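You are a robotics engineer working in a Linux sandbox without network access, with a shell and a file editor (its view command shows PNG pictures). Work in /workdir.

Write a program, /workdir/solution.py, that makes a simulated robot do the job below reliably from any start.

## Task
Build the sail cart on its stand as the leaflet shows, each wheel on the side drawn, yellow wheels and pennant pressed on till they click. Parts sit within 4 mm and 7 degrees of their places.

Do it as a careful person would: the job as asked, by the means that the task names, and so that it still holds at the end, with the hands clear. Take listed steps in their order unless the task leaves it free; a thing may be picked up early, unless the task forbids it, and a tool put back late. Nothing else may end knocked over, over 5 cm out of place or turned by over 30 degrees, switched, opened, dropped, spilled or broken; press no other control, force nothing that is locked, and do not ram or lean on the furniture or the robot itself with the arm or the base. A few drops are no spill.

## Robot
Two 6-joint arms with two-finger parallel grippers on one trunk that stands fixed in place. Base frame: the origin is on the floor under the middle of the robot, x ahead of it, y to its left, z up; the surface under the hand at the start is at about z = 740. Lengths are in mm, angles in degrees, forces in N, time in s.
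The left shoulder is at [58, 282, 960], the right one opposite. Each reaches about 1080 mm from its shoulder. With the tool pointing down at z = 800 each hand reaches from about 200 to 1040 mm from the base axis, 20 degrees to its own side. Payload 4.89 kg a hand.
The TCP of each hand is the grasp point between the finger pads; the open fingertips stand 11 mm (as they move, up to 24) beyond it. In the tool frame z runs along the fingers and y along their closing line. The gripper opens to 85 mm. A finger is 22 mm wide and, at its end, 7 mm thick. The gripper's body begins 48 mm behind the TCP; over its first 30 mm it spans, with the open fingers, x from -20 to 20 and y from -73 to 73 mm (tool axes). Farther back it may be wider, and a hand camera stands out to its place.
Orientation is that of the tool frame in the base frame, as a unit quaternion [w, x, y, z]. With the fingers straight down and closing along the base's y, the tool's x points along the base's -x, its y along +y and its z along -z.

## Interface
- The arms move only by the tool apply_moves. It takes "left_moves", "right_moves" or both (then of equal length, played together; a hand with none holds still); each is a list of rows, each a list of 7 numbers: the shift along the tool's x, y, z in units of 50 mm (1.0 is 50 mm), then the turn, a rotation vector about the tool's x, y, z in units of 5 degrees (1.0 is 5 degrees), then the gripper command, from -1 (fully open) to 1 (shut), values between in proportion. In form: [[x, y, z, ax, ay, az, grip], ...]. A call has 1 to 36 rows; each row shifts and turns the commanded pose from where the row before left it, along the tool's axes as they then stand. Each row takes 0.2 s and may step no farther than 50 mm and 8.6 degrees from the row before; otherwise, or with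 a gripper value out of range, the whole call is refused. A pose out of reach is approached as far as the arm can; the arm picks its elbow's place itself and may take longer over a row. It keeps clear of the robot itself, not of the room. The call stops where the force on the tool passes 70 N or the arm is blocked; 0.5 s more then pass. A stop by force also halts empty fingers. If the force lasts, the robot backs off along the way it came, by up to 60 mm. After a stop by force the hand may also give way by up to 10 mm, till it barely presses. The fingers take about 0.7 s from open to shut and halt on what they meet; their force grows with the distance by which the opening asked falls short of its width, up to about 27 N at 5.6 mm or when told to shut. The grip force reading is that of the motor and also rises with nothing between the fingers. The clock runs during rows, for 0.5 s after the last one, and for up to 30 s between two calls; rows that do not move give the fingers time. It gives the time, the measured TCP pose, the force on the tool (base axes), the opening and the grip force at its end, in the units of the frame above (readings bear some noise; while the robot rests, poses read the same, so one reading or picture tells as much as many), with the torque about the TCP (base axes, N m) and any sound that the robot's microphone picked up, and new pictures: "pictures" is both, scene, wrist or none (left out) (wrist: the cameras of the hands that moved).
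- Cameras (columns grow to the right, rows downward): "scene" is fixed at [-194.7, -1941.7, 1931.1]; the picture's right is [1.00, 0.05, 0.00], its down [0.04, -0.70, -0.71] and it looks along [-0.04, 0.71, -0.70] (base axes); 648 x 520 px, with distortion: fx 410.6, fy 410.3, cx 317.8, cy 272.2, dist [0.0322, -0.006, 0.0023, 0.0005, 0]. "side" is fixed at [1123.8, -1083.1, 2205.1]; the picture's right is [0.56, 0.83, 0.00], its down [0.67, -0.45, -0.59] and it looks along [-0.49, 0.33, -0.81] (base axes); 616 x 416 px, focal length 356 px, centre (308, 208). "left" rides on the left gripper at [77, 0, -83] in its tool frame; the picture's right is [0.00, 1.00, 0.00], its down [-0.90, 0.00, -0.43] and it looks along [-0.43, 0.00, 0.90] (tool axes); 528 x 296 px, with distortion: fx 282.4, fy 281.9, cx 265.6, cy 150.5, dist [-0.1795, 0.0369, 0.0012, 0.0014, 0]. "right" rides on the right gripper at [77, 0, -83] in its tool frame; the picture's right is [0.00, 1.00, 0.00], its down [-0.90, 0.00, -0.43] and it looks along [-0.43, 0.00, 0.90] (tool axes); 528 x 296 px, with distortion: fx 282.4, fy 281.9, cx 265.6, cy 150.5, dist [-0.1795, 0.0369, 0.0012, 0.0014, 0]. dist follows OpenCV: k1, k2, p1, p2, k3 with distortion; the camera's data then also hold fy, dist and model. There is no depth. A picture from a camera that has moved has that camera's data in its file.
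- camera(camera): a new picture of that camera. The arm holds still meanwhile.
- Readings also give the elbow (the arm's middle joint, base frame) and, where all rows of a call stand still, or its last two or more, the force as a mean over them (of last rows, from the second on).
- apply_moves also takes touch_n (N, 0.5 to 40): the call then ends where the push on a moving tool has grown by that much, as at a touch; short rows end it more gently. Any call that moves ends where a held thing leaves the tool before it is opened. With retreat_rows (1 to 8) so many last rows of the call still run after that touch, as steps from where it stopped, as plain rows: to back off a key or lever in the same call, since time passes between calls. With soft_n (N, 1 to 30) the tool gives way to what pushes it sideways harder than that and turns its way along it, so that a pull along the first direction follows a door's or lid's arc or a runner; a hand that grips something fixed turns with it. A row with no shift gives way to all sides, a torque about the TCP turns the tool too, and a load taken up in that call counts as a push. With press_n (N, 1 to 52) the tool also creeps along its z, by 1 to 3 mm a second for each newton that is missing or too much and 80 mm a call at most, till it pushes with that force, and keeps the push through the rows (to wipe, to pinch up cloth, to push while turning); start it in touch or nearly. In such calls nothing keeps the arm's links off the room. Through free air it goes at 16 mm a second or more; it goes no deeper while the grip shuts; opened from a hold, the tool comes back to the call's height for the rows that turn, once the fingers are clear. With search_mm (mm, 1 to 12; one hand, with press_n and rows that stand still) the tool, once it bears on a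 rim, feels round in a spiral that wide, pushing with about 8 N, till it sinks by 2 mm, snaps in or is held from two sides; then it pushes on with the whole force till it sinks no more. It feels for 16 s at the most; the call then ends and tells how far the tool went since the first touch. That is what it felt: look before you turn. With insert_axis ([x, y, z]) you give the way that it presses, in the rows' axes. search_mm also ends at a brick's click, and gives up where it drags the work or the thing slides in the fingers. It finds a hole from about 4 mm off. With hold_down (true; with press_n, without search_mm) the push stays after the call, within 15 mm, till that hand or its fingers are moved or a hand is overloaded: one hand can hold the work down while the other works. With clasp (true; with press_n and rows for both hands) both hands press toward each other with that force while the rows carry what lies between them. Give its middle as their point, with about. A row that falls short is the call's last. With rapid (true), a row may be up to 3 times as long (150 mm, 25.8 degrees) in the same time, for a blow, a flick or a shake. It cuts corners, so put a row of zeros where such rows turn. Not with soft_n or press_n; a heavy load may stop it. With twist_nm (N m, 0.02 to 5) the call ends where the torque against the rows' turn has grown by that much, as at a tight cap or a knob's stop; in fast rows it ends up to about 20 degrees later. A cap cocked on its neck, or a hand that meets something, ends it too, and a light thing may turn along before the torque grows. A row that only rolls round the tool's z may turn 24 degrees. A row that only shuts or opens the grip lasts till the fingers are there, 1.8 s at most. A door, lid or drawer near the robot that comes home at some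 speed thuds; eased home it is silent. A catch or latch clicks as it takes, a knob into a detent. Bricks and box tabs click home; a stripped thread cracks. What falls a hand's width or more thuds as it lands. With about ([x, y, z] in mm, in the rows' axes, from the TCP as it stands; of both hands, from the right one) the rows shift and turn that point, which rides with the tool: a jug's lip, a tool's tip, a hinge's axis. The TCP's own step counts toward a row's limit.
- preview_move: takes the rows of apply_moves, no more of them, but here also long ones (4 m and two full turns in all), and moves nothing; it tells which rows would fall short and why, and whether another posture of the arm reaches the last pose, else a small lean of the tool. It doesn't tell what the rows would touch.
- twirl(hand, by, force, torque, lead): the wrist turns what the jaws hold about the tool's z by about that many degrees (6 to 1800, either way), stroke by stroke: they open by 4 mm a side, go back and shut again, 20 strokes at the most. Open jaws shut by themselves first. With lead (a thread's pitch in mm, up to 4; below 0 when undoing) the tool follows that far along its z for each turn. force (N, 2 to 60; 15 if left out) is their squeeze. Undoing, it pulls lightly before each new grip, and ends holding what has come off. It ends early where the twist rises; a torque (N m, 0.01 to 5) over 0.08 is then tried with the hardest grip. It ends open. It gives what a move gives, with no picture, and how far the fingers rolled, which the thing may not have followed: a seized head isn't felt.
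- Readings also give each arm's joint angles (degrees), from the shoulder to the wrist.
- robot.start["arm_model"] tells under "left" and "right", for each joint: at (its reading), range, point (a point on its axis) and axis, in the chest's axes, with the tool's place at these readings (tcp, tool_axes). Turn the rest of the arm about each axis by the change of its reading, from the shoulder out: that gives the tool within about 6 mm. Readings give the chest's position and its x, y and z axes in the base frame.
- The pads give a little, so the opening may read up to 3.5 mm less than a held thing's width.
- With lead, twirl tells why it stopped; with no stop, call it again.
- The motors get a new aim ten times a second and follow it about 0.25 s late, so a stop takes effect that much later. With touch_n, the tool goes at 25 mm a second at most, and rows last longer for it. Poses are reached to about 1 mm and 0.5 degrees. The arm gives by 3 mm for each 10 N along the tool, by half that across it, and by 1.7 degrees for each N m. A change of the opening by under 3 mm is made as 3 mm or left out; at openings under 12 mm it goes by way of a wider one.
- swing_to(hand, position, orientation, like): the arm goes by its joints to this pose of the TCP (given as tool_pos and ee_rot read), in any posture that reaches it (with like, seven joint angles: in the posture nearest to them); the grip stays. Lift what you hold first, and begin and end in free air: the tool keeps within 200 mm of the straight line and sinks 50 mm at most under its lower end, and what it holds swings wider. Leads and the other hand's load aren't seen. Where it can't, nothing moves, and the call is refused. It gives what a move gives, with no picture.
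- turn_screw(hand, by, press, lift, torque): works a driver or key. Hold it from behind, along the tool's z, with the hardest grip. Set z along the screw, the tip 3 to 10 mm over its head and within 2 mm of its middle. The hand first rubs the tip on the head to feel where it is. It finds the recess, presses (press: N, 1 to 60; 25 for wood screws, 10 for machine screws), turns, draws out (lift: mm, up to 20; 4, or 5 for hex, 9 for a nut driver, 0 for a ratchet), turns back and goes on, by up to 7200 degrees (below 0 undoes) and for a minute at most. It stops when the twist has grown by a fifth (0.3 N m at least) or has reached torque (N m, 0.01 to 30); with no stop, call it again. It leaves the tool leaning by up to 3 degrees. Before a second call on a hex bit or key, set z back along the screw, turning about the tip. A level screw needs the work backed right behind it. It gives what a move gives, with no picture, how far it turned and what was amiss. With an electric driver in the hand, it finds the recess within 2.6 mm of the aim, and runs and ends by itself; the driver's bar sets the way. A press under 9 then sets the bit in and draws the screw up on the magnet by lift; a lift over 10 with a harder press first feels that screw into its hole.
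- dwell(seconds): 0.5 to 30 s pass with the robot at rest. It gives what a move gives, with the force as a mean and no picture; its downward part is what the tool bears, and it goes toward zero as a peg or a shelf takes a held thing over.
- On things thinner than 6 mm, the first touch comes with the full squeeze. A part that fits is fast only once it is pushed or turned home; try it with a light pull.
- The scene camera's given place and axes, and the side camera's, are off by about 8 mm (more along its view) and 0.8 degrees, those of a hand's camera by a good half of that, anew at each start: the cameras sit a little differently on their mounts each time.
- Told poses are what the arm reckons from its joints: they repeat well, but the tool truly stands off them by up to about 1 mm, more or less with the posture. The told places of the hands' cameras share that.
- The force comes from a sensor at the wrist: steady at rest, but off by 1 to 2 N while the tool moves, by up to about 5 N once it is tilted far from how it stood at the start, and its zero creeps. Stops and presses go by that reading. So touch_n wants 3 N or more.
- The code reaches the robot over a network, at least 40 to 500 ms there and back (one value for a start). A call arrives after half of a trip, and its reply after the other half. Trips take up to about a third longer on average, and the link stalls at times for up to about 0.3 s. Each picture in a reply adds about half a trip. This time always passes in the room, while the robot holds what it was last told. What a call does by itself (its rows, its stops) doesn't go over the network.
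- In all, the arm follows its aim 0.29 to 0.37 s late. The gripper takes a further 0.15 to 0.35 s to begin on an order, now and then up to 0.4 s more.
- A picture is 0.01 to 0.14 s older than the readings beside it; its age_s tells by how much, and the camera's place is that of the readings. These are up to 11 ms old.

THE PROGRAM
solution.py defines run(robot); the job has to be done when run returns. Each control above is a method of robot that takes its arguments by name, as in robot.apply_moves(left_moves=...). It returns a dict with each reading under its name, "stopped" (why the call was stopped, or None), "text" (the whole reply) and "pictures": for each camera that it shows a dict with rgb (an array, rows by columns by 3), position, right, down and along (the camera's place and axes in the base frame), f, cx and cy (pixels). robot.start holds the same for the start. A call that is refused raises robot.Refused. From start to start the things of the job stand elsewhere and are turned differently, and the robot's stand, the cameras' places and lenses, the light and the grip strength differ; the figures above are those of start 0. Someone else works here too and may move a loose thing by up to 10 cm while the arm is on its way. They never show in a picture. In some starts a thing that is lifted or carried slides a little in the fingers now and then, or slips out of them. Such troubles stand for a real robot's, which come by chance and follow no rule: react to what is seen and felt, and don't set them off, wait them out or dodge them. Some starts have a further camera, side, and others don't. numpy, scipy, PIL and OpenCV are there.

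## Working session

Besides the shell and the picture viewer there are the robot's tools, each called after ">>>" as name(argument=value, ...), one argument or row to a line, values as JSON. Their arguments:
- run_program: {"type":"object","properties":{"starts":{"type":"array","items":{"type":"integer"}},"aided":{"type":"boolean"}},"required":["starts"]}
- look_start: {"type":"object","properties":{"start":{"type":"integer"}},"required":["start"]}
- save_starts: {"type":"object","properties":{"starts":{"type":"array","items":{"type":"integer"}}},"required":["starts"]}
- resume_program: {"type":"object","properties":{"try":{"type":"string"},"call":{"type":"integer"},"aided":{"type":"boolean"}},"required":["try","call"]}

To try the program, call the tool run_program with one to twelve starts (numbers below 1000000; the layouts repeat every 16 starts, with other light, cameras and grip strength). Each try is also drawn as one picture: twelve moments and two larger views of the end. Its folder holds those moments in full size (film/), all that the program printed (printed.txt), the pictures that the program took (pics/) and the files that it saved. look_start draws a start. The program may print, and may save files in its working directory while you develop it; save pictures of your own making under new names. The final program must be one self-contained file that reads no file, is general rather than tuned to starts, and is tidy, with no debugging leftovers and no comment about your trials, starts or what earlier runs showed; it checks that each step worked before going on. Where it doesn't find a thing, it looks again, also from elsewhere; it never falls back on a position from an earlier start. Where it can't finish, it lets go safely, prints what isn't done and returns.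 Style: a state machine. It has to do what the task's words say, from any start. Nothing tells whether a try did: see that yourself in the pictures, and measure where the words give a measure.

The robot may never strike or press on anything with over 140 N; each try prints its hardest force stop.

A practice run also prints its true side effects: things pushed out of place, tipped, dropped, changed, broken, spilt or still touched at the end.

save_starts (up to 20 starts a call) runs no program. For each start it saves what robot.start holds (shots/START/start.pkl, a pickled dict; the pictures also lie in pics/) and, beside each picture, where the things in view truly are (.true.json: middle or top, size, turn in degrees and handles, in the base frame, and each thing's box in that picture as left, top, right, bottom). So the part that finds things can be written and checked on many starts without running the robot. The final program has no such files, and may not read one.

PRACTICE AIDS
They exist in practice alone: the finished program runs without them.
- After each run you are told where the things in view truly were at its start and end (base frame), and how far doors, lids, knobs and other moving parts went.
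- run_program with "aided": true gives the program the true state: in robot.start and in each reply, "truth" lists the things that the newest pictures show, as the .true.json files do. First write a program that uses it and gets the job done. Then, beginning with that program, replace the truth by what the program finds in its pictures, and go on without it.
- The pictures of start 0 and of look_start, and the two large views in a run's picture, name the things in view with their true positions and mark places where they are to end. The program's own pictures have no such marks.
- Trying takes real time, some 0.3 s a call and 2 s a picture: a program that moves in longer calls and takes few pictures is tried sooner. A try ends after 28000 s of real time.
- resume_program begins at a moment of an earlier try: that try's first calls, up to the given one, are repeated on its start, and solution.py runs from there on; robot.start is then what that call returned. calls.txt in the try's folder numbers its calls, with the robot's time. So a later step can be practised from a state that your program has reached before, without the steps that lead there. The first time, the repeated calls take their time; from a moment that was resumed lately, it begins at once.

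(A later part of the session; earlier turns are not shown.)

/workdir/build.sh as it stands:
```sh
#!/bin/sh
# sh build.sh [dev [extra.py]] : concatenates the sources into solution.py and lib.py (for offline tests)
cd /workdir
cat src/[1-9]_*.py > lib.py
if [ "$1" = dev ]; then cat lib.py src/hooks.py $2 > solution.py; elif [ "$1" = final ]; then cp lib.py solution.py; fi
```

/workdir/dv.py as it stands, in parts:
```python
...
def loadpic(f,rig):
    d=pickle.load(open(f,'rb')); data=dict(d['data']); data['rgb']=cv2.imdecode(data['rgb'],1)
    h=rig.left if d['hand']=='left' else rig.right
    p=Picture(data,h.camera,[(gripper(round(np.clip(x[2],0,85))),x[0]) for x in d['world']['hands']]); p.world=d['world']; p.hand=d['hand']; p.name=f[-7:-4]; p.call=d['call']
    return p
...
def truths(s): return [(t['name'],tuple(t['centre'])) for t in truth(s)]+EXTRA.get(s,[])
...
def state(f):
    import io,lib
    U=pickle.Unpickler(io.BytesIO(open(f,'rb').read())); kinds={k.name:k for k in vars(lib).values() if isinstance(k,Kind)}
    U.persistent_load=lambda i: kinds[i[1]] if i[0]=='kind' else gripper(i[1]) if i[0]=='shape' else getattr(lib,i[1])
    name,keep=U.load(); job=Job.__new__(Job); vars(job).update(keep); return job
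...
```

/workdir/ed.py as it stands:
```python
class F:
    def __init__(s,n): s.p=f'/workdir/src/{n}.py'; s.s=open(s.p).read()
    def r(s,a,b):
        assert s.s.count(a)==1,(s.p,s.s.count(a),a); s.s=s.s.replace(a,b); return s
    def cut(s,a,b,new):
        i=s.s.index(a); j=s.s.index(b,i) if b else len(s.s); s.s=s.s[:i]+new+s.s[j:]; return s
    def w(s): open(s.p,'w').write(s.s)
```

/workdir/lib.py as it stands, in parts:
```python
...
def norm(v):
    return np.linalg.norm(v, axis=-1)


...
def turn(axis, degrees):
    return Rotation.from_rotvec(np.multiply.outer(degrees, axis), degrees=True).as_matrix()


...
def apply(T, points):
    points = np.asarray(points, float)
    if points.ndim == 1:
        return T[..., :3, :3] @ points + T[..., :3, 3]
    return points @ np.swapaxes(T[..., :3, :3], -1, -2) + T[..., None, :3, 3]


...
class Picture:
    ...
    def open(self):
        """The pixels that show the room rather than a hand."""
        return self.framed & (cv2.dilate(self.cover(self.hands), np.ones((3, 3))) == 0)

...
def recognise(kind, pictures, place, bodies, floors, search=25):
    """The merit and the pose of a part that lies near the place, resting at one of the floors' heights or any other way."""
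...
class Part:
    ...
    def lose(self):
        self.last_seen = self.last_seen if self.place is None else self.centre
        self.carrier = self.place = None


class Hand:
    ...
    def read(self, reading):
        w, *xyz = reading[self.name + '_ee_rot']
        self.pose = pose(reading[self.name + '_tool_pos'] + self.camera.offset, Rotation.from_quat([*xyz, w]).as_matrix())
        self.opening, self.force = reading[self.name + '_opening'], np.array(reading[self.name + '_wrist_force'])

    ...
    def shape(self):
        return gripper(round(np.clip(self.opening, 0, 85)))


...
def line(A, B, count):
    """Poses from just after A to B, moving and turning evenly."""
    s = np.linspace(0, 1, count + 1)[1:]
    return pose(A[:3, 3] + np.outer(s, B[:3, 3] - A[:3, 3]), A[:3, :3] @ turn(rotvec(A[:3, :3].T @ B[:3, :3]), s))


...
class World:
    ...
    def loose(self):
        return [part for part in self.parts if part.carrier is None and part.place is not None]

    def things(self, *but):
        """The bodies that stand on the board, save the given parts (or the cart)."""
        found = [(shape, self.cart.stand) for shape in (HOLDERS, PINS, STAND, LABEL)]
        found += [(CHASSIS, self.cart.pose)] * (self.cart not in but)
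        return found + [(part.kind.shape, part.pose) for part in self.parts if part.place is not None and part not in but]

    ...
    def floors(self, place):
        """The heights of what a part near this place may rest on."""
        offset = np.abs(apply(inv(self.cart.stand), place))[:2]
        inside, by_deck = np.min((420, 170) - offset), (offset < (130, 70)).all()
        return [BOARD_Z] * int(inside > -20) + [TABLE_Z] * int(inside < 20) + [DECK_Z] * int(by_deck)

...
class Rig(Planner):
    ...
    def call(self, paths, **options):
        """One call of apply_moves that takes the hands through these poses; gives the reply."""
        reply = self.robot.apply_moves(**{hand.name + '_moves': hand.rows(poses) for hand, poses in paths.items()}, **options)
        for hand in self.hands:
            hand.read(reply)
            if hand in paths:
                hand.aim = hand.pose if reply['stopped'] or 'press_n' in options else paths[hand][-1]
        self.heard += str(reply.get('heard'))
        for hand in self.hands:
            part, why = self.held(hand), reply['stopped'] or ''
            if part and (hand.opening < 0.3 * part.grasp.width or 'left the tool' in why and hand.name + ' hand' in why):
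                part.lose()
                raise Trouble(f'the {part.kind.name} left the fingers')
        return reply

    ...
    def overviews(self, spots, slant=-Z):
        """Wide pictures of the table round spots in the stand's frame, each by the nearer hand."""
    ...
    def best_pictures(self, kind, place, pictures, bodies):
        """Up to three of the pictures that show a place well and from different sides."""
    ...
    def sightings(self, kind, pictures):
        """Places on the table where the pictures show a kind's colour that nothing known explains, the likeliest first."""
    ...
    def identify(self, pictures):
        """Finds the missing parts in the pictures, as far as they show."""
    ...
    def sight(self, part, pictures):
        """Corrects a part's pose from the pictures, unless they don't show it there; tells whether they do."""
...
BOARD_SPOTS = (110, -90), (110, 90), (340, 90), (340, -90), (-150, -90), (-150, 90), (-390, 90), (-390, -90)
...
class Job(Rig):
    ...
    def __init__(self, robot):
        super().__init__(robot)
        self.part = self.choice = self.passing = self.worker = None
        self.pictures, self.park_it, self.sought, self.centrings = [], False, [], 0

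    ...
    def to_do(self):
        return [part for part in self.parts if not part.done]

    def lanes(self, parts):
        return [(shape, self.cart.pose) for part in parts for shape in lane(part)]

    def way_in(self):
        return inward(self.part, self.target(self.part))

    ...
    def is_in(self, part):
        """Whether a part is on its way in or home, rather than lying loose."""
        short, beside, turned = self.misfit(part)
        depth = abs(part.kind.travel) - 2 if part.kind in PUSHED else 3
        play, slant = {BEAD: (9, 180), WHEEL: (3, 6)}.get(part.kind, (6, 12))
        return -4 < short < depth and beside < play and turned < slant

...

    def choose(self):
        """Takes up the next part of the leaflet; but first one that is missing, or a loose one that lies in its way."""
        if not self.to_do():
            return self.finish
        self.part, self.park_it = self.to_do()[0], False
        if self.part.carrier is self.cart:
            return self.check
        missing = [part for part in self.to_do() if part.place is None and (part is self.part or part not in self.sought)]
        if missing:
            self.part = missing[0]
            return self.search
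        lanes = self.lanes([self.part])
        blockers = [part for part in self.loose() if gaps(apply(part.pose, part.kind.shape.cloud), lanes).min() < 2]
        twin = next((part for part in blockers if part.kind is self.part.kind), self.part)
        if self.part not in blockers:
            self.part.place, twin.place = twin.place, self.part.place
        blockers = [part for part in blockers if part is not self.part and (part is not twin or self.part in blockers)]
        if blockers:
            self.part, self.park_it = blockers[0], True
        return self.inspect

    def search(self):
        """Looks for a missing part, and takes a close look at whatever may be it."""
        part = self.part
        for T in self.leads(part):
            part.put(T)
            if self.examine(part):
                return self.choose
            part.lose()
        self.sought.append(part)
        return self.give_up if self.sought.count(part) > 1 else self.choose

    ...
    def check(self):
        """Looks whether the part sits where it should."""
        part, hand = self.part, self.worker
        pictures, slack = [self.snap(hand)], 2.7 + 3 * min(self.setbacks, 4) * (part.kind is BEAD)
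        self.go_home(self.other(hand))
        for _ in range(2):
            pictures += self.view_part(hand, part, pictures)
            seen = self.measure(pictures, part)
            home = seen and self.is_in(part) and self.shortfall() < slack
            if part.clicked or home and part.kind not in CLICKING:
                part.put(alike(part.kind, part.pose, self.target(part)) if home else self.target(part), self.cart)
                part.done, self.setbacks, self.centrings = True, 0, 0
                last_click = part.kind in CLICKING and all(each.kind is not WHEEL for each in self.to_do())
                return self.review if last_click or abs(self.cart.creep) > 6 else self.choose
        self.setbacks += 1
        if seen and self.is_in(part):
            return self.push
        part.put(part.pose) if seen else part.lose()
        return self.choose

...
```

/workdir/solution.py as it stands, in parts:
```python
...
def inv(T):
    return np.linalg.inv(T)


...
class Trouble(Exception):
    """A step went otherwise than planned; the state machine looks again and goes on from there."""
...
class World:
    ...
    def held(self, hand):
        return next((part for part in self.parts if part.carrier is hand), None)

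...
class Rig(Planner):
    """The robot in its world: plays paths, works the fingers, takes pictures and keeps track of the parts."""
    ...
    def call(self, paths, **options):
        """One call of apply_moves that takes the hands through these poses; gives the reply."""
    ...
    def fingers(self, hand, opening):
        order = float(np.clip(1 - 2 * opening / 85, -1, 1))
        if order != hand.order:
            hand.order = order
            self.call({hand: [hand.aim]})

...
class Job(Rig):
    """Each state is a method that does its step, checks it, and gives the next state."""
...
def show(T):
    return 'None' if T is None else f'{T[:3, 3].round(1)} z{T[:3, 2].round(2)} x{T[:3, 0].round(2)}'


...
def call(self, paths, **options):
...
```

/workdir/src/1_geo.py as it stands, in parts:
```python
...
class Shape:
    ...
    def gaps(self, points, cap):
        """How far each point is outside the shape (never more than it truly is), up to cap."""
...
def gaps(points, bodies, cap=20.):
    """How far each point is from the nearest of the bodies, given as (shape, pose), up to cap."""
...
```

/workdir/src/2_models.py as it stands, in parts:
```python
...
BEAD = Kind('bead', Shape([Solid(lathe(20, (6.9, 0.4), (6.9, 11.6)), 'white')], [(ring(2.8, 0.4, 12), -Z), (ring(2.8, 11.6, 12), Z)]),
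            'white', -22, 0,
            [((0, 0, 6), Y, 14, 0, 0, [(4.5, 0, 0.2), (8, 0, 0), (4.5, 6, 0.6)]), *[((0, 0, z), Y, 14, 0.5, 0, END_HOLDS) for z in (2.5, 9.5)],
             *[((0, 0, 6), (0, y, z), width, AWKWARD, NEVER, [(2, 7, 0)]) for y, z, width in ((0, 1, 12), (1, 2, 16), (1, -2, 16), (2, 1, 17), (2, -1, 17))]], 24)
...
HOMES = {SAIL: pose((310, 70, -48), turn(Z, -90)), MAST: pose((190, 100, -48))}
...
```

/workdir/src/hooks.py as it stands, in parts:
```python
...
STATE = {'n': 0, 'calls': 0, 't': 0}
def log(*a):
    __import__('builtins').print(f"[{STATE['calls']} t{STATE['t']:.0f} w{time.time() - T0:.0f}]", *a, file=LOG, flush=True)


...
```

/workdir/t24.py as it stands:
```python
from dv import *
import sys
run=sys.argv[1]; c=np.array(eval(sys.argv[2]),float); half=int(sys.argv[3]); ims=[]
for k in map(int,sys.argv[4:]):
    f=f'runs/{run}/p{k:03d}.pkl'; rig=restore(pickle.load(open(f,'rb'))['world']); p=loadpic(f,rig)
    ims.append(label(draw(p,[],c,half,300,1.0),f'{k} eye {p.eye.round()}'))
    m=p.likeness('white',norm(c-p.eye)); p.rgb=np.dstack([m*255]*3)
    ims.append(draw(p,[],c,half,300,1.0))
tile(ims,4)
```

View /workdir/v/a.png

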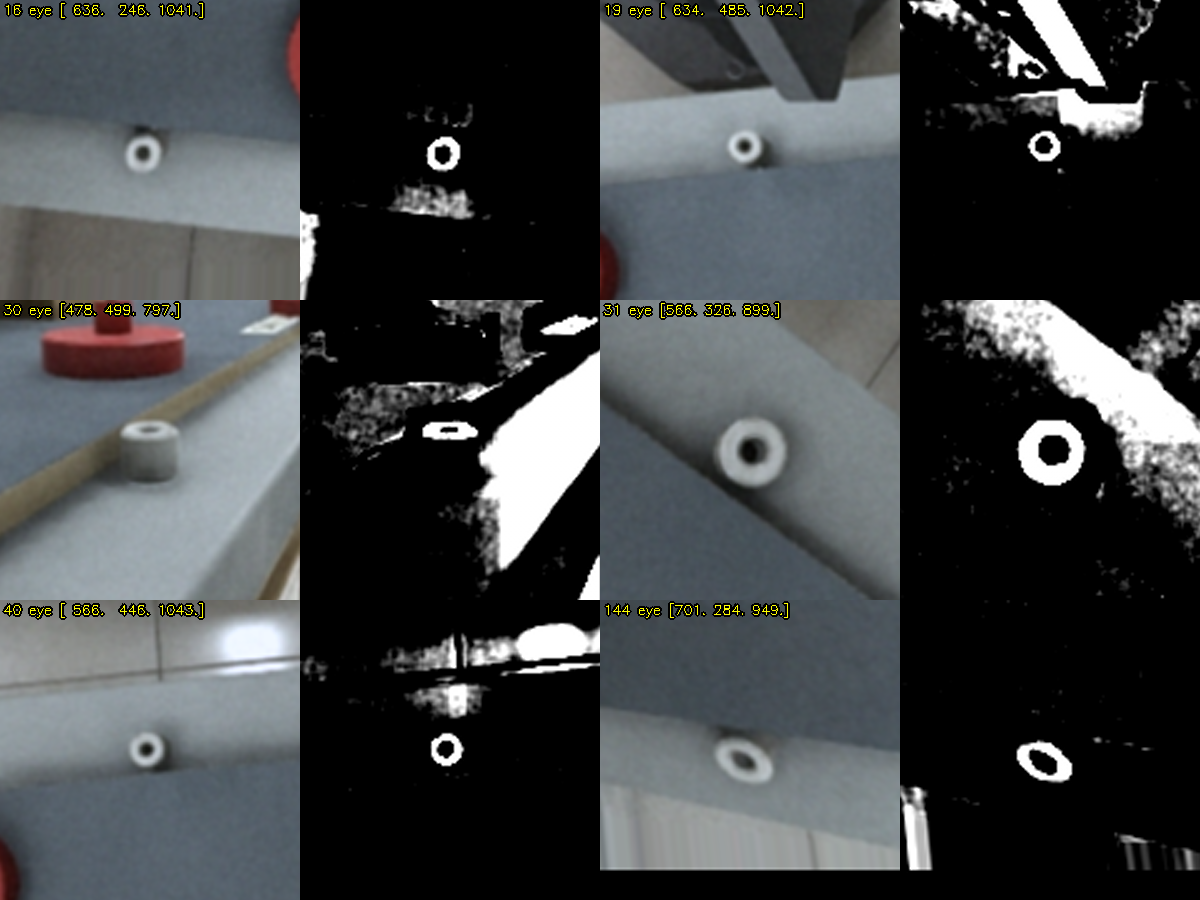

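```bash
cd /workdir; cat > t25.py <<'EOF'
# bead finding in the survey pictures of many runs
from dv import *
import sys
for d in sys.argv[1:]:
    s=int(d.split('start')[1])%16
    L=open(f'{d}/log.txt').read().split('\n'); i=next(i for i,l in enumerate(L) if 'STATE choose' in l)
    last=max(int(l.split()[4]) for l in L[:i] if '] pic ' in l)
    f=sorted(glob.glob(f'{d}/s*_choose.pkl'))[0]; j=state(f)
    pics=[loadpic(f'{d}/p{k:03d}.pkl',j) for k in range(last-7,last+1)]
    for p in j.parts:
        if p.kind is BEAD: p.place=None
    j.surveyed=False
    tr=np.array([c for n,c in truths(s) if 'bead' in n]); out=[]; t=time.time()
    for place in j.sightings(BEAD,pics)[:8]:
        ch=j.best_pictures(BEAD,place,pics,j.things())
        if ch:
            m,T=recognise(BEAD,ch,place,j.things(),j.floors(place))
            if T is not None:
                e=norm(tr-apply(T,BEAD.centre)).min(); out.append('%s%.2f'%('*' if e<4 else '',m))
    print(d[5:],len(tr),' '.join(out),'%.0fs'%(time.time()-t),flush=True)
EOF
(python3 t25.py runs/016_start* > v/b16.txt 2>&1 &) ; python3 t25.py runs/017_start* > v/b17.txt 2>&1; sleep 15; cat v/b16.txt v/b17.txt
```

```text
016_start23 2 *0.66 *0.78 0.25 0.41 0.20 0.53 0.39 4s
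016_start24 2 *0.77 *0.82 0.35 0.31 0.39 0.14 0.30 0.18 5s
016_start25 2 *0.84 *0.83 0.14 0.25 0.32 0.02 0.15 0.04 3s
016_start26 2 *0.85 *0.81 0.36 0.57 0.45 0.13 0.46 0.15 4s
016_start27 2 *0.81 *0.81 0.04 0.31 0.04 0.04 0.39 0.14 3s
016_start30 2 *0.68 0.17 0.46 0.23 0.08 0.25 0.12 0.21 3s
016_start31 2 *0.75 *0.84 0.39 0.39 0.62 0.49 0.21 0.46 4s
016_start32 2 *0.83 *0.84 0.27 0.04 0.04 0.22 0.17 0.38 4s
016_start33 2 *0.85 *0.85 0.46 0.02 0.38 0.28 0.04 0.35 4s
016_start34 2 *0.82 *0.74 0.55 0.35 0.28 0.18 0.14 0.17 4s
016_start35 2 *0.83 0.14 0.46 0.07 0.11 0.11 0.41 0.04 3s
016_start42 2 *0.76 *0.81 0.46 0.56 0.62 0.08 0.09 0.23 4s
017_start27 2 *0.79 *0.80 0.04 0.27 0.04 0.16 0.29 0.44 3s
017_start30 2 *0.70 0.50 0.09 0.40 0.12 0.14 0.25 0.14 4s
017_start32 2 *0.83 *0.84 0.04 0.04 0.46 0.09 0.28 0.14 3s
017_start34 2 *0.85 *0.70 0.13 0.58 0.19 0.36 0.14 0.14 4s
017_start36 2 *0.81 *0.86 0.40 0.60 0.55 0.50 0.65 0.04 3s
017_start37 2 *0.78 *0.88 0.17 0.20 0.56 0.38 0.09 0.20 3s
017_start38 2 *0.85 *0.87 0.46 0.15 *0.87 0.14 0.11 0.12 2s
017_start39 2 *0.86 *0.69 0.47 0.49 0.10 0.09 0.23 0.04 3s
017_start40 2 *0.81 *0.86 0.54 0.23 0.12 0.40 0.46 0.18 4s
017_start41 2 *0.85 *0.86 0.24 0.04 0.04 0.17 0.25 0.28 2s
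017_start43 2 *0.85 *0.80 0.37 0.04 0.46 0.34 0.08 0.04 4s
017_start44 2 *0.88 *0.87 0.50 0.47 0.27 0.41 0.28 0.32 3s
```

```bash
cd /workdir; cat > e.py <<'EOF'
from ed import F
F('4_vision').r("""                ground = cv2.morphologyEx(cv2.GaussianBlur(value, (0, 0), 1.2), cv2.MORPH_OPEN, np.ones((spot, spot)))
""","""                smooth = cv2.GaussianBlur(value, (0, 0), 1.2)
                ground = np.max([cv2.morphologyEx(smooth, cv2.MORPH_OPEN, probe) for probe in probes(spot)], 0)
""").r('''def fill(mask, corners, value):''','''def probes(size):
    """Shapes that fit into broad or long patches, but not into a spot of this size: a square, and lines twice as long."""
    ends = np.rint(size * (turn(Z, np.arange(0, 180, 18)) @ X)[:, :2]).astype(int)
    return [np.ones((size, size))] + [cv2.line(np.zeros((2 * size + 1,) * 2, np.uint8), size - end, size + end, 1) for end in ends]


def fill(mask, corners, value):''').w()
EOF
python3 e.py; sh build.sh dev; python3 t24.py 017_start30 "(545,344,746)" 60 16 19 30 31 40 144; (python3 t25.py runs/016_start* > v/b16.txt 2>&1 &) ; python3 t25.py runs/017_start* > v/b17.txt 2>&1; sleep 15; cat v/b16.txt v/b17.txt
```

```text
016_start23 2 *0.64 *0.77 0.04 2s
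016_start24 2 *0.76 *0.81 0.23 *0.59 3s
016_start25 2 *0.82 *0.83 0.05 2s
016_start26 2 *0.84 *0.81 0.22 0.13 0.26 2s
016_start27 2 *0.81 *0.80 1s
016_start30 2 *0.59 *0.75 2s
016_start31 2 *0.75 *0.83 0.13 2s
016_start32 2 *0.81 *0.82 2s
016_start33 2 *0.83 *0.77 0.11 0.14 0.24 2s
016_start34 2 *0.82 *0.70 1s
016_start35 2 *0.83 *0.72 1s
016_start42 2 *0.76 *0.80 0.40 0.34 0.16 0.20 3s
017_start27 2 *0.79 *0.79 1s
017_start30 2 *0.65 *0.76 2s
017_start32 2 *0.84 *0.82 2s
017_start34 2 *0.83 *0.66 2s
017_start36 2 *0.86 *0.79 0.04 0.04 0.04 0.04 0.15 0.04 3s
017_start37 2 *0.77 *0.83 2s
017_start38 2 *0.84 *0.87 1s
017_start39 2 *0.85 *0.65 2s
017_start40 2 *0.84 *0.80 2s
017_start41 2 *0.85 *0.84 1s
017_start43 2 *0.84 *0.79 2s
017_start44 2 *0.86 *0.87 1s
```

View /workdir/v/a.png

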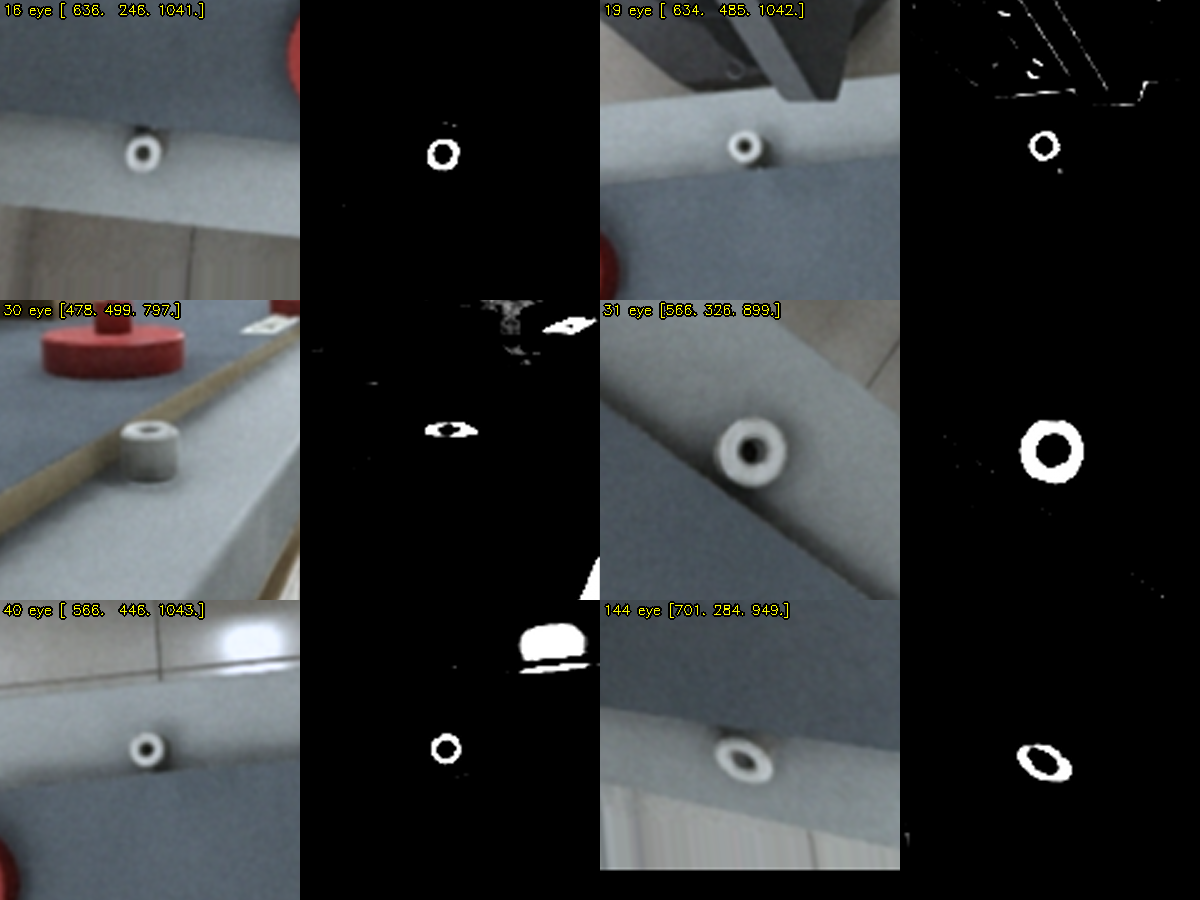

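```bash
cd /workdir; for r in 014 015 016 017; do for d in runs/${r}_start*; do n=$(grep -h "TROUBLE" $d/log.txt | sed 's/.*TROUBLE //' | cut -c1-50 | sort | uniq -c | awk '{$1=$1"x"; printf "%s; ", $0}'); p=$(grep -c "STATE push" $d/log.txt); u=$(grep -c "STATE nudge" $d/log.txt); s=$(grep -c "STATE search" $d/log.txt); echo "${d#runs/} push$p nudge$u search$s: $n"; done; done | sed 's/left the fingers/DROP/g; s/the //g'
```

```text
014_start11 push0 nudge0 search0: 1x bead is not between fingers; 
014_start13 push0 nudge0 search1: 
014_start14 push0 nudge0 search0: 
014_start15 push0 nudge0 search1: 1x nose DROP; 
014_start2 push0 nudge0 search0: 6x no place to set yellow wheel down; 
014_start3 push0 nudge0 search1: 
014_start4 push0 nudge0 search1: 4x bead is not between fingers; 
014_start5 push0 nudge0 search3: 1x sail DROP; 1x seat DROP; 1x yellow wheel DROP; 
014_start6 push0 nudge0 search0: 1x bead is not between fingers; 
014_start7 push0 nudge0 search0: 
014_start8 push0 nudge0 search0: 1x pennant does not go in; 
014_start9 push0 nudge0 search0: 
015_start16 push0 nudge0 search0: 
015_start17 push0 nudge0 search1: 
015_start18 push0 nudge0 search1: 1x yellow wheel DROP; 
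015_start19 push0 nudge0 search0: 
015_start20 push0 nudge0 search1: 2x left hand fell short; 
015_start21 push0 nudge0 search3: 2x bead has shifted in hand; 1x bead DROP; 1x left hand fell short; 1x sail DROP; 1x seat DROP; 
015_start22 push0 nudge0 search2: 1x nose DROP; 
015_start26 push0 nudge18 search1: 3x mast is not seen in hand; 
015_start28 push0 nudge0 search1: 1x mast does not go in; 
015_start29 push0 nudge0 search3: 
015_start34 push0 nudge5 search0: 5x no way to take sail; 
015_start42 push0 nudge0 search0: 6x left hand fell short; 
016_start23 push0 nudge0 search4: 2x pennant DROP; 1x yellow wheel DROP; 
016_start24 push0 nudge0 search0: 
016_start25 push0 nudge0 search1: 
016_start26 push0 nudge0 search0: 
016_start27 push0 nudge0 search0: 5x seat does not go in; 
016_start30 push0 nudge0 search1: 
016_start31 push0 nudge0 search1: 3x no free way for right hand; 1x hands have no room for hand-over; 
016_start32 push11 nudge0 search2: 2x seat does not go in; 
016_start33 push0 nudge0 search1: 
016_start34 push0 nudge0 search0: 
016_start35 push0 nudge0 search3: 1x nose DROP; 
016_start42 push0 nudge0 search1: 
017_start27 push0 nudge0 search1: 
017_start30 push0 nudge0 search4: 1x bead DROP; 1x pennant DROP; 
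017_start32 push0 nudge0 search2: 1x axle DROP; 1x mast DROP; 
017_start34 push0 nudge0 search0: 
017_start36 push0 nudge0 search0: 
017_start37 push0 nudge0 search1: 1x mast does not go in; 1x nose DROP; 
017_start38 push0 nudge0 search1: 
017_start39 push0 nudge0 search1: 3x axle sticks on its way in; 
017_start40 push0 nudge0 search0: 
017_start41 push0 nudge0 search3: 1x axle DROP; 1x mast does not go in; 1x pennant DROP; 1x yellow wheel DROP; 
017_start43 push0 nudge0 search0: 
017_start44 push0 nudge0 search0: 
```

```bash
cd /workdir; cat > e.py <<'EOF'
from ed import F
F('8_job').cut("    def choose(self):","    def search(self):",'''    def choose(self):
        """Takes up the next part of the leaflet; but first one that is missing, or a loose one that lies in its way."""
        if not self.to_do():
            return self.finish
        if self.setbacks >= self.stock_due:
            return self.take_stock
        self.part, self.park_it = self.to_do()[0], False
        missing = [part for part in self.to_do() if part.place is None and (part is self.part or part not in self.sought)]
        if missing:
            self.part = missing[0]
            return self.search
        twin = next((part for part in self.blockers() if part.kind is self.part.kind), None)
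        if twin and not self.part.carrier:
            self.part.place, twin.place = twin.place, self.part.place
        blocker = next((part for part in self.blockers() if part is not self.part), None)
        if blocker:
            self.part, self.park_it = blocker, True
        return self.check if self.part.carrier else self.inspect

    def take_stock(self):
        """Looks the board over anew, since something may have been moved into the way."""
        self.stock_due = self.setbacks + 3
        pictures = self.overviews(BOARD_SPOTS)
        for part in self.loose():
            chosen = self.best_pictures(part.kind, part.centre, pictures, self.things(part))
            if chosen and part.kind not in HOMES and not self.sight(part, chosen):
                part.lose()
        self.identify(pictures)
        return self.choose

''').r('''    def way_in(self):''','''    def blockers(self):
        """The loose parts that lie in the lane of the one at hand."""
        return [part for part in self.loose() if gaps(apply(part.pose, part.kind.shape.cloud), self.lanes([self.part])).min() < 2]

    def way_in(self):''').r("""self.pictures, self.park_it, self.sought, self.centrings = [], False, [], 0""","""self.pictures, self.sought, self.park_it = [], [], False
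        self.centrings, self.stock_due = 0, 3""").r("part.done, self.setbacks, self.centrings = True, 0, 0","part.done, self.setbacks, self.centrings, self.stock_due = True, 0, 0, 3").r("""        if seen and self.is_in(part):
            return self.push
""","""        if seen and self.is_in(part):
            return self.push if self.setbacks < self.stock_due else self.choose
""").w()
EOF
python3 e.py; sh build.sh dev; cat x_drop.py; ls x_*.py; cat src/1_geo.py
```

```text
x_fine.py
x_order.py
x_prev.py
x_survey.py
"""Builds the sail cart as its leaflet shows: axles, beads, yellow wheels, seat, nose, mast, sail, pennant.

Every thing is modelled by convex pieces. The hand cameras are calibrated on the chassis, and the models are
fitted to the edges in their pictures. A planner picks grasps, hand-overs and paths that keep clear of the rest.
The state machine at the end of the file runs the steps and checks each. Lengths are in mm, angles in degrees.
"""
from collections import namedtuple
from functools import cached_property, lru_cache
from itertools import islice

import cv2
import numpy as np
from scipy.spatial import ConvexHull
from scipy.spatial.transform import Rotation

# ---------------------------------------------------------------- geometry

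X, Y, Z = np.eye(3)


def norm(v):
    return np.linalg.norm(v, axis=-1)


def unit(v):
    return np.asarray(v, float) / (norm(v)[..., None] + 1e-12)


def angle(a, b):
    return np.degrees(np.arccos(np.clip((unit(a) * unit(b)).sum(-1), -1, 1)))


def turn(axis, degrees):
    return Rotation.from_rotvec(np.multiply.outer(degrees, axis), degrees=True).as_matrix()


def turn_onto(a, b):
    """The least turn that takes the direction a to b."""
    axis = np.cross(a, b)
    return turn(unit(axis if norm(axis) > 1e-6 else np.cross(a, (0.6, 0.8, 0.1))), angle(a, b))


def rotvec(R):
    return Rotation.from_matrix(R).as_rotvec(degrees=True)


def pose(position=(0, 0, 0), rotation=np.eye(3)):
    """One pose, or a stack of them, as 4 x 4 matrices."""
    T = np.zeros(np.broadcast_shapes(np.shape(position)[:-1], np.shape(rotation)[:-2]) + (4, 4))
    T[..., :3, :3], T[..., :3, 3], T[..., 3, 3] = rotation, position, 1
    return T


def inv(T):
    return np.linalg.inv(T)


def apply(T, points):
    points = np.asarray(points, float)
    if points.ndim == 1:
        return T[..., :3, :3] @ points + T[..., :3, 3]
    return points @ np.swapaxes(T[..., :3, :3], -1, -2) + T[..., None, :3, 3]


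def twist(v):
    """The pose for three shifts and three turns."""
    return pose(v[:3], turn(v[3:], 1))


def untwist(T):
    return np.concatenate([T[..., :3, 3], rotvec(T[..., :3, :3])], -1)


def box(x, y, z):
    return np.array([[a, b, c] for a in x for b in y for c in z], float)


def ring(radius, z, n):
    a = np.arange(n) * 2 * np.pi / n
    radius *= 2 / (1 + np.cos(np.pi / n))
    return np.c_[radius * np.cos(a), radius * np.sin(a), np.full(n, z)]


def lathe(n, *profile):
    return np.vstack([ring(radius, z, n) for radius, z in profile])


def rectangle(x, y, z):
    return box(x, y, [z])[[0, 1, 3, 2]]


class Solid:
    """A convex piece of a thing: its corners, face planes and edges."""

    def __init__(self, points, colour=None, grain=3.):
        hull = ConvexHull(points)
        planes = hull.equations
        face = (np.abs(planes[:, None] - planes[None]).max(2) < 1e-5).argmax(1)
        self.colour, self.grain, self.volume = colour, grain, hull.volume
        self.points, self.planes = points[hull.vertices], planes[np.unique(face)]
        self.low, self.high = points.min(0), points.max(0)
        self.middle, self.radius = (self.low + self.high) / 2, norm(self.high - self.low) / 2
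        self.edges = np.array([[*points[np.delete(hull.simplices[i], k)], planes[i, :3], planes[j, :3]]
                               for i, near in enumerate(hull.neighbors) for k, j in enumerate(near)
                               if i < j and face[i] != face[j]])

    def heights(self, points):
        return points @ self.planes[:, :3].T + self.planes[:, 3]

    @cached_property
    def cloud(self):
        """Points all over the surface."""
        axes = [np.arange(a + 0.4, b + self.grain / 2, self.grain) for a, b in zip(self.low, self.high)]
        grid = np.stack(np.meshgrid(*axes), -1).reshape(-1, 3)
        heights = self.heights(grid)
        grid -= self.planes[heights.argmax(1), :3] * heights.max(1)[:, None]
        grid = grid[(np.abs(heights.max(1)) < self.grain / 2) & (self.heights(grid).max(1) < 0.05)]
        lines = [np.linspace(a, b, int(norm(b - a) / self.grain) + 2)[1:-1] for a, b, m, n in self.edges if m @ n < 0.8]
        return np.vstack([self.points, grid, *lines])

    def hides(self, eye, points, margin):
        """Which of the points the piece, grown by margin, hides from the eye."""
        sight, centre = points - eye, self.middle - eye
        nearest = np.clip(sight @ centre / (sight * sight).sum(1), 0, 1)[:, None] * sight
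        hidden = norm(nearest - centre) < self.radius + 2 * max(margin, 0)
        if hidden.any():
            a, b = self.heights(eye) - margin, self.heights(points[hidden]) - margin
            t = a / (a - b + 1e-12)
            enter, leave = np.where(b < a, t, 0).max(1), np.where(b >= a, t, 1).min(1)
            hidden[hidden] = (enter > 0) & (enter < np.minimum(leave, 1))
        return hidden


class Shape:
    """Convex pieces, and the rims of holes as (outline, face normal)."""

    def __init__(self, solids, rims=()):
        self.solids, self.rims = solids, rims
        self.middles, self.radii = np.array([s.middle for s in solids]), np.array([s.radius for s in solids])
        edges = [solid.edges for solid in solids]
        edges += [[[a, b, n, n] for a, b in zip(line, np.roll(line, 1, 0))] for line, n in rims]
        self.owner = np.concatenate([np.full(len(e), i) for i, e in enumerate(edges)])
        self.edges = np.vstack(edges)
        self.sharp = ((self.edges[:, 2] * self.edges[:, 3]).sum(1) < 0.8) | (self.owner >= len(solids))
        self.points = np.vstack([solid.points for solid in solids])
        self.low, self.high = self.points.min(0), self.points.max(0)
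        self.middle, self.radius = (self.low + self.high) / 2, norm(self.high - self.low) / 2

    @cached_property
    def cloud(self):
        return np.vstack([solid.cloud for solid in self.solids])

    def gaps(self, points, cap):
        """How far each point is outside the shape (never more than it truly is), up to cap."""
        result = np.full(len(points), float(cap))
        near = np.flatnonzero(((points > self.low - cap) & (points < self.high + cap)).all(1))
        for solid in self.solids if len(near) else ():
            outside = norm(np.maximum(np.maximum(solid.low - points[near], points[near] - solid.high), 0))
            close, outside = near[outside < cap], outside[outside < cap]
            gap = np.maximum(solid.heights(points[close]).max(1), np.where(outside > 0, outside, -np.inf))
            result[close] = np.minimum(result[close], gap)
        return result

    def visible(self, eye, spacing):
        """Points on the edges seen from the eye: place, edge direction, outward side (of outlines), piece."""
        a, b, n0, n1 = self.edges.transpose(1, 0, 2)
        sight = eye - (a + b) / 2
        f0, f1 = (n0 * unit(sight)).sum(1), (n1 * unit(sight)).sum(1)
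        outline = (f0 > 0) != (f1 > 0)
        keep = np.flatnonzero(outline | (self.sharp & (np.minimum(f0, f1) > 0.12)))
        seen = norm(np.cross(b - a, sight)) / norm(sight) ** 2
        count = np.round(seen[keep] / spacing + 0.3).astype(int)
        e = np.repeat(keep, count)
        along = (np.arange(len(e)) - np.repeat(np.cumsum(count) - count, count) + 0.5) / np.repeat(count, count)
        points = a[e] + (b - a)[e] * along[:, None]
        free = np.ones(len(e), bool)
        for i, solid in enumerate(self.solids):
            free &= (self.owner[e] == i) | ~solid.hides(eye, points, -0.1)
        e = e[free]
        return points[free], unit(b - a)[e], (n0 + n1)[e] * outline[e, None], self.owner[e]


def gaps(points, bodies, cap=20.):
    """How far each point is from the nearest of the bodies, given as (shape, pose), up to cap."""
    flat = points.reshape(-1, 3)
    result = np.full(len(flat), float(cap))
    for shape, T in bodies:
        result = np.minimum(result, shape.gaps((flat - T[:3, 3]) @ T[:3, :3], cap))
    return result.reshape(points.shape[:-1])


def clearance(shape, poses, bodies, cap=6.):
    """The least gap, up to cap, between the bodies and a shape at each of its poses; coarse pieces count as nearer."""
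    least = np.full(len(poses), float(cap))
    for body, T in bodies:
        local = inv(T) @ poses
        middles = apply(local, shape.middles)
        near = norm(np.maximum(np.maximum(body.low - middles, middles - body.high), 0)) < shape.radii + cap + 6
        for i in np.flatnonzero(near.any(0)):
            solid, which = shape.solids[i], near[:, i] & (least > -3)
            points, allowance = apply(local[which], solid.cloud), (solid.grain - 3) / 1.5
            gap = body.gaps(points.reshape(-1, 3), cap + allowance).reshape(points.shape[:2]).min(1) - allowance
            least[which] = np.minimum(least[which], gap)
    return least


def hidden(eye, points, bodies, margin=0.):
    """Which of the points the bodies hide from the eye."""
    result = np.zeros(len(points), bool)
    for shape, T in bodies:
        back = inv(T)
        local_eye, local = apply(back, eye), apply(back, points)
        for solid in shape.solids:
            result |= solid.hides(local_eye, local, margin)
    return resultcat: x_drop.py: No such file or directory
```

```bash
cd /workdir; cat > x_drop.py <<'EOF'


MAX_SETBACKS = 12
_play, _carry = Rig.play, Job.carry
DROP = {'armed': False, 'count': {}, 'rng': None}


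def carry(self):
    if DROP['rng'] is None:
        DROP['rng'] = np.random.default_rng(int(abs(self.cart.stand[:3, 3].sum()) * 1000))
    k = self.parts.index(self.part)
    DROP['armed'] = DROP['count'].get(k, 0) < 1 and DROP['rng'].random() < 0.45
    try:
        return _carry(self)
    finally:
        DROP['armed'] = False


def play(self, hand, poses, **options):
    part = self.held(hand)
    if DROP['armed'] and part and len(poses) > 3:
        n = int(DROP['rng'].integers(1, len(poses)))
        _play(self, hand, poses[:n], **options)
        DROP['count'][self.parts.index(part)] = 1
        log('INJECT', part.kind.name, show(part.pose), 'stand', apply(inv(self.cart.stand), part.centre))
        part.lose()
        self.fingers(hand, min(85, hand.opening + 8))
        self.call({hand: [hand.aim] * 2})
        raise Trouble(f'the {part.kind.name} left the fingers')
    return _play(self, hand, poses, **options)


carry.__name__ = 'carry'
Rig.play, Job.carry = play, carry
EOF
sh build.sh dev x_drop.py; python3 -c "import ast;ast.parse(open('/workdir/solution.py').read())"
```

```text
(no output)
```

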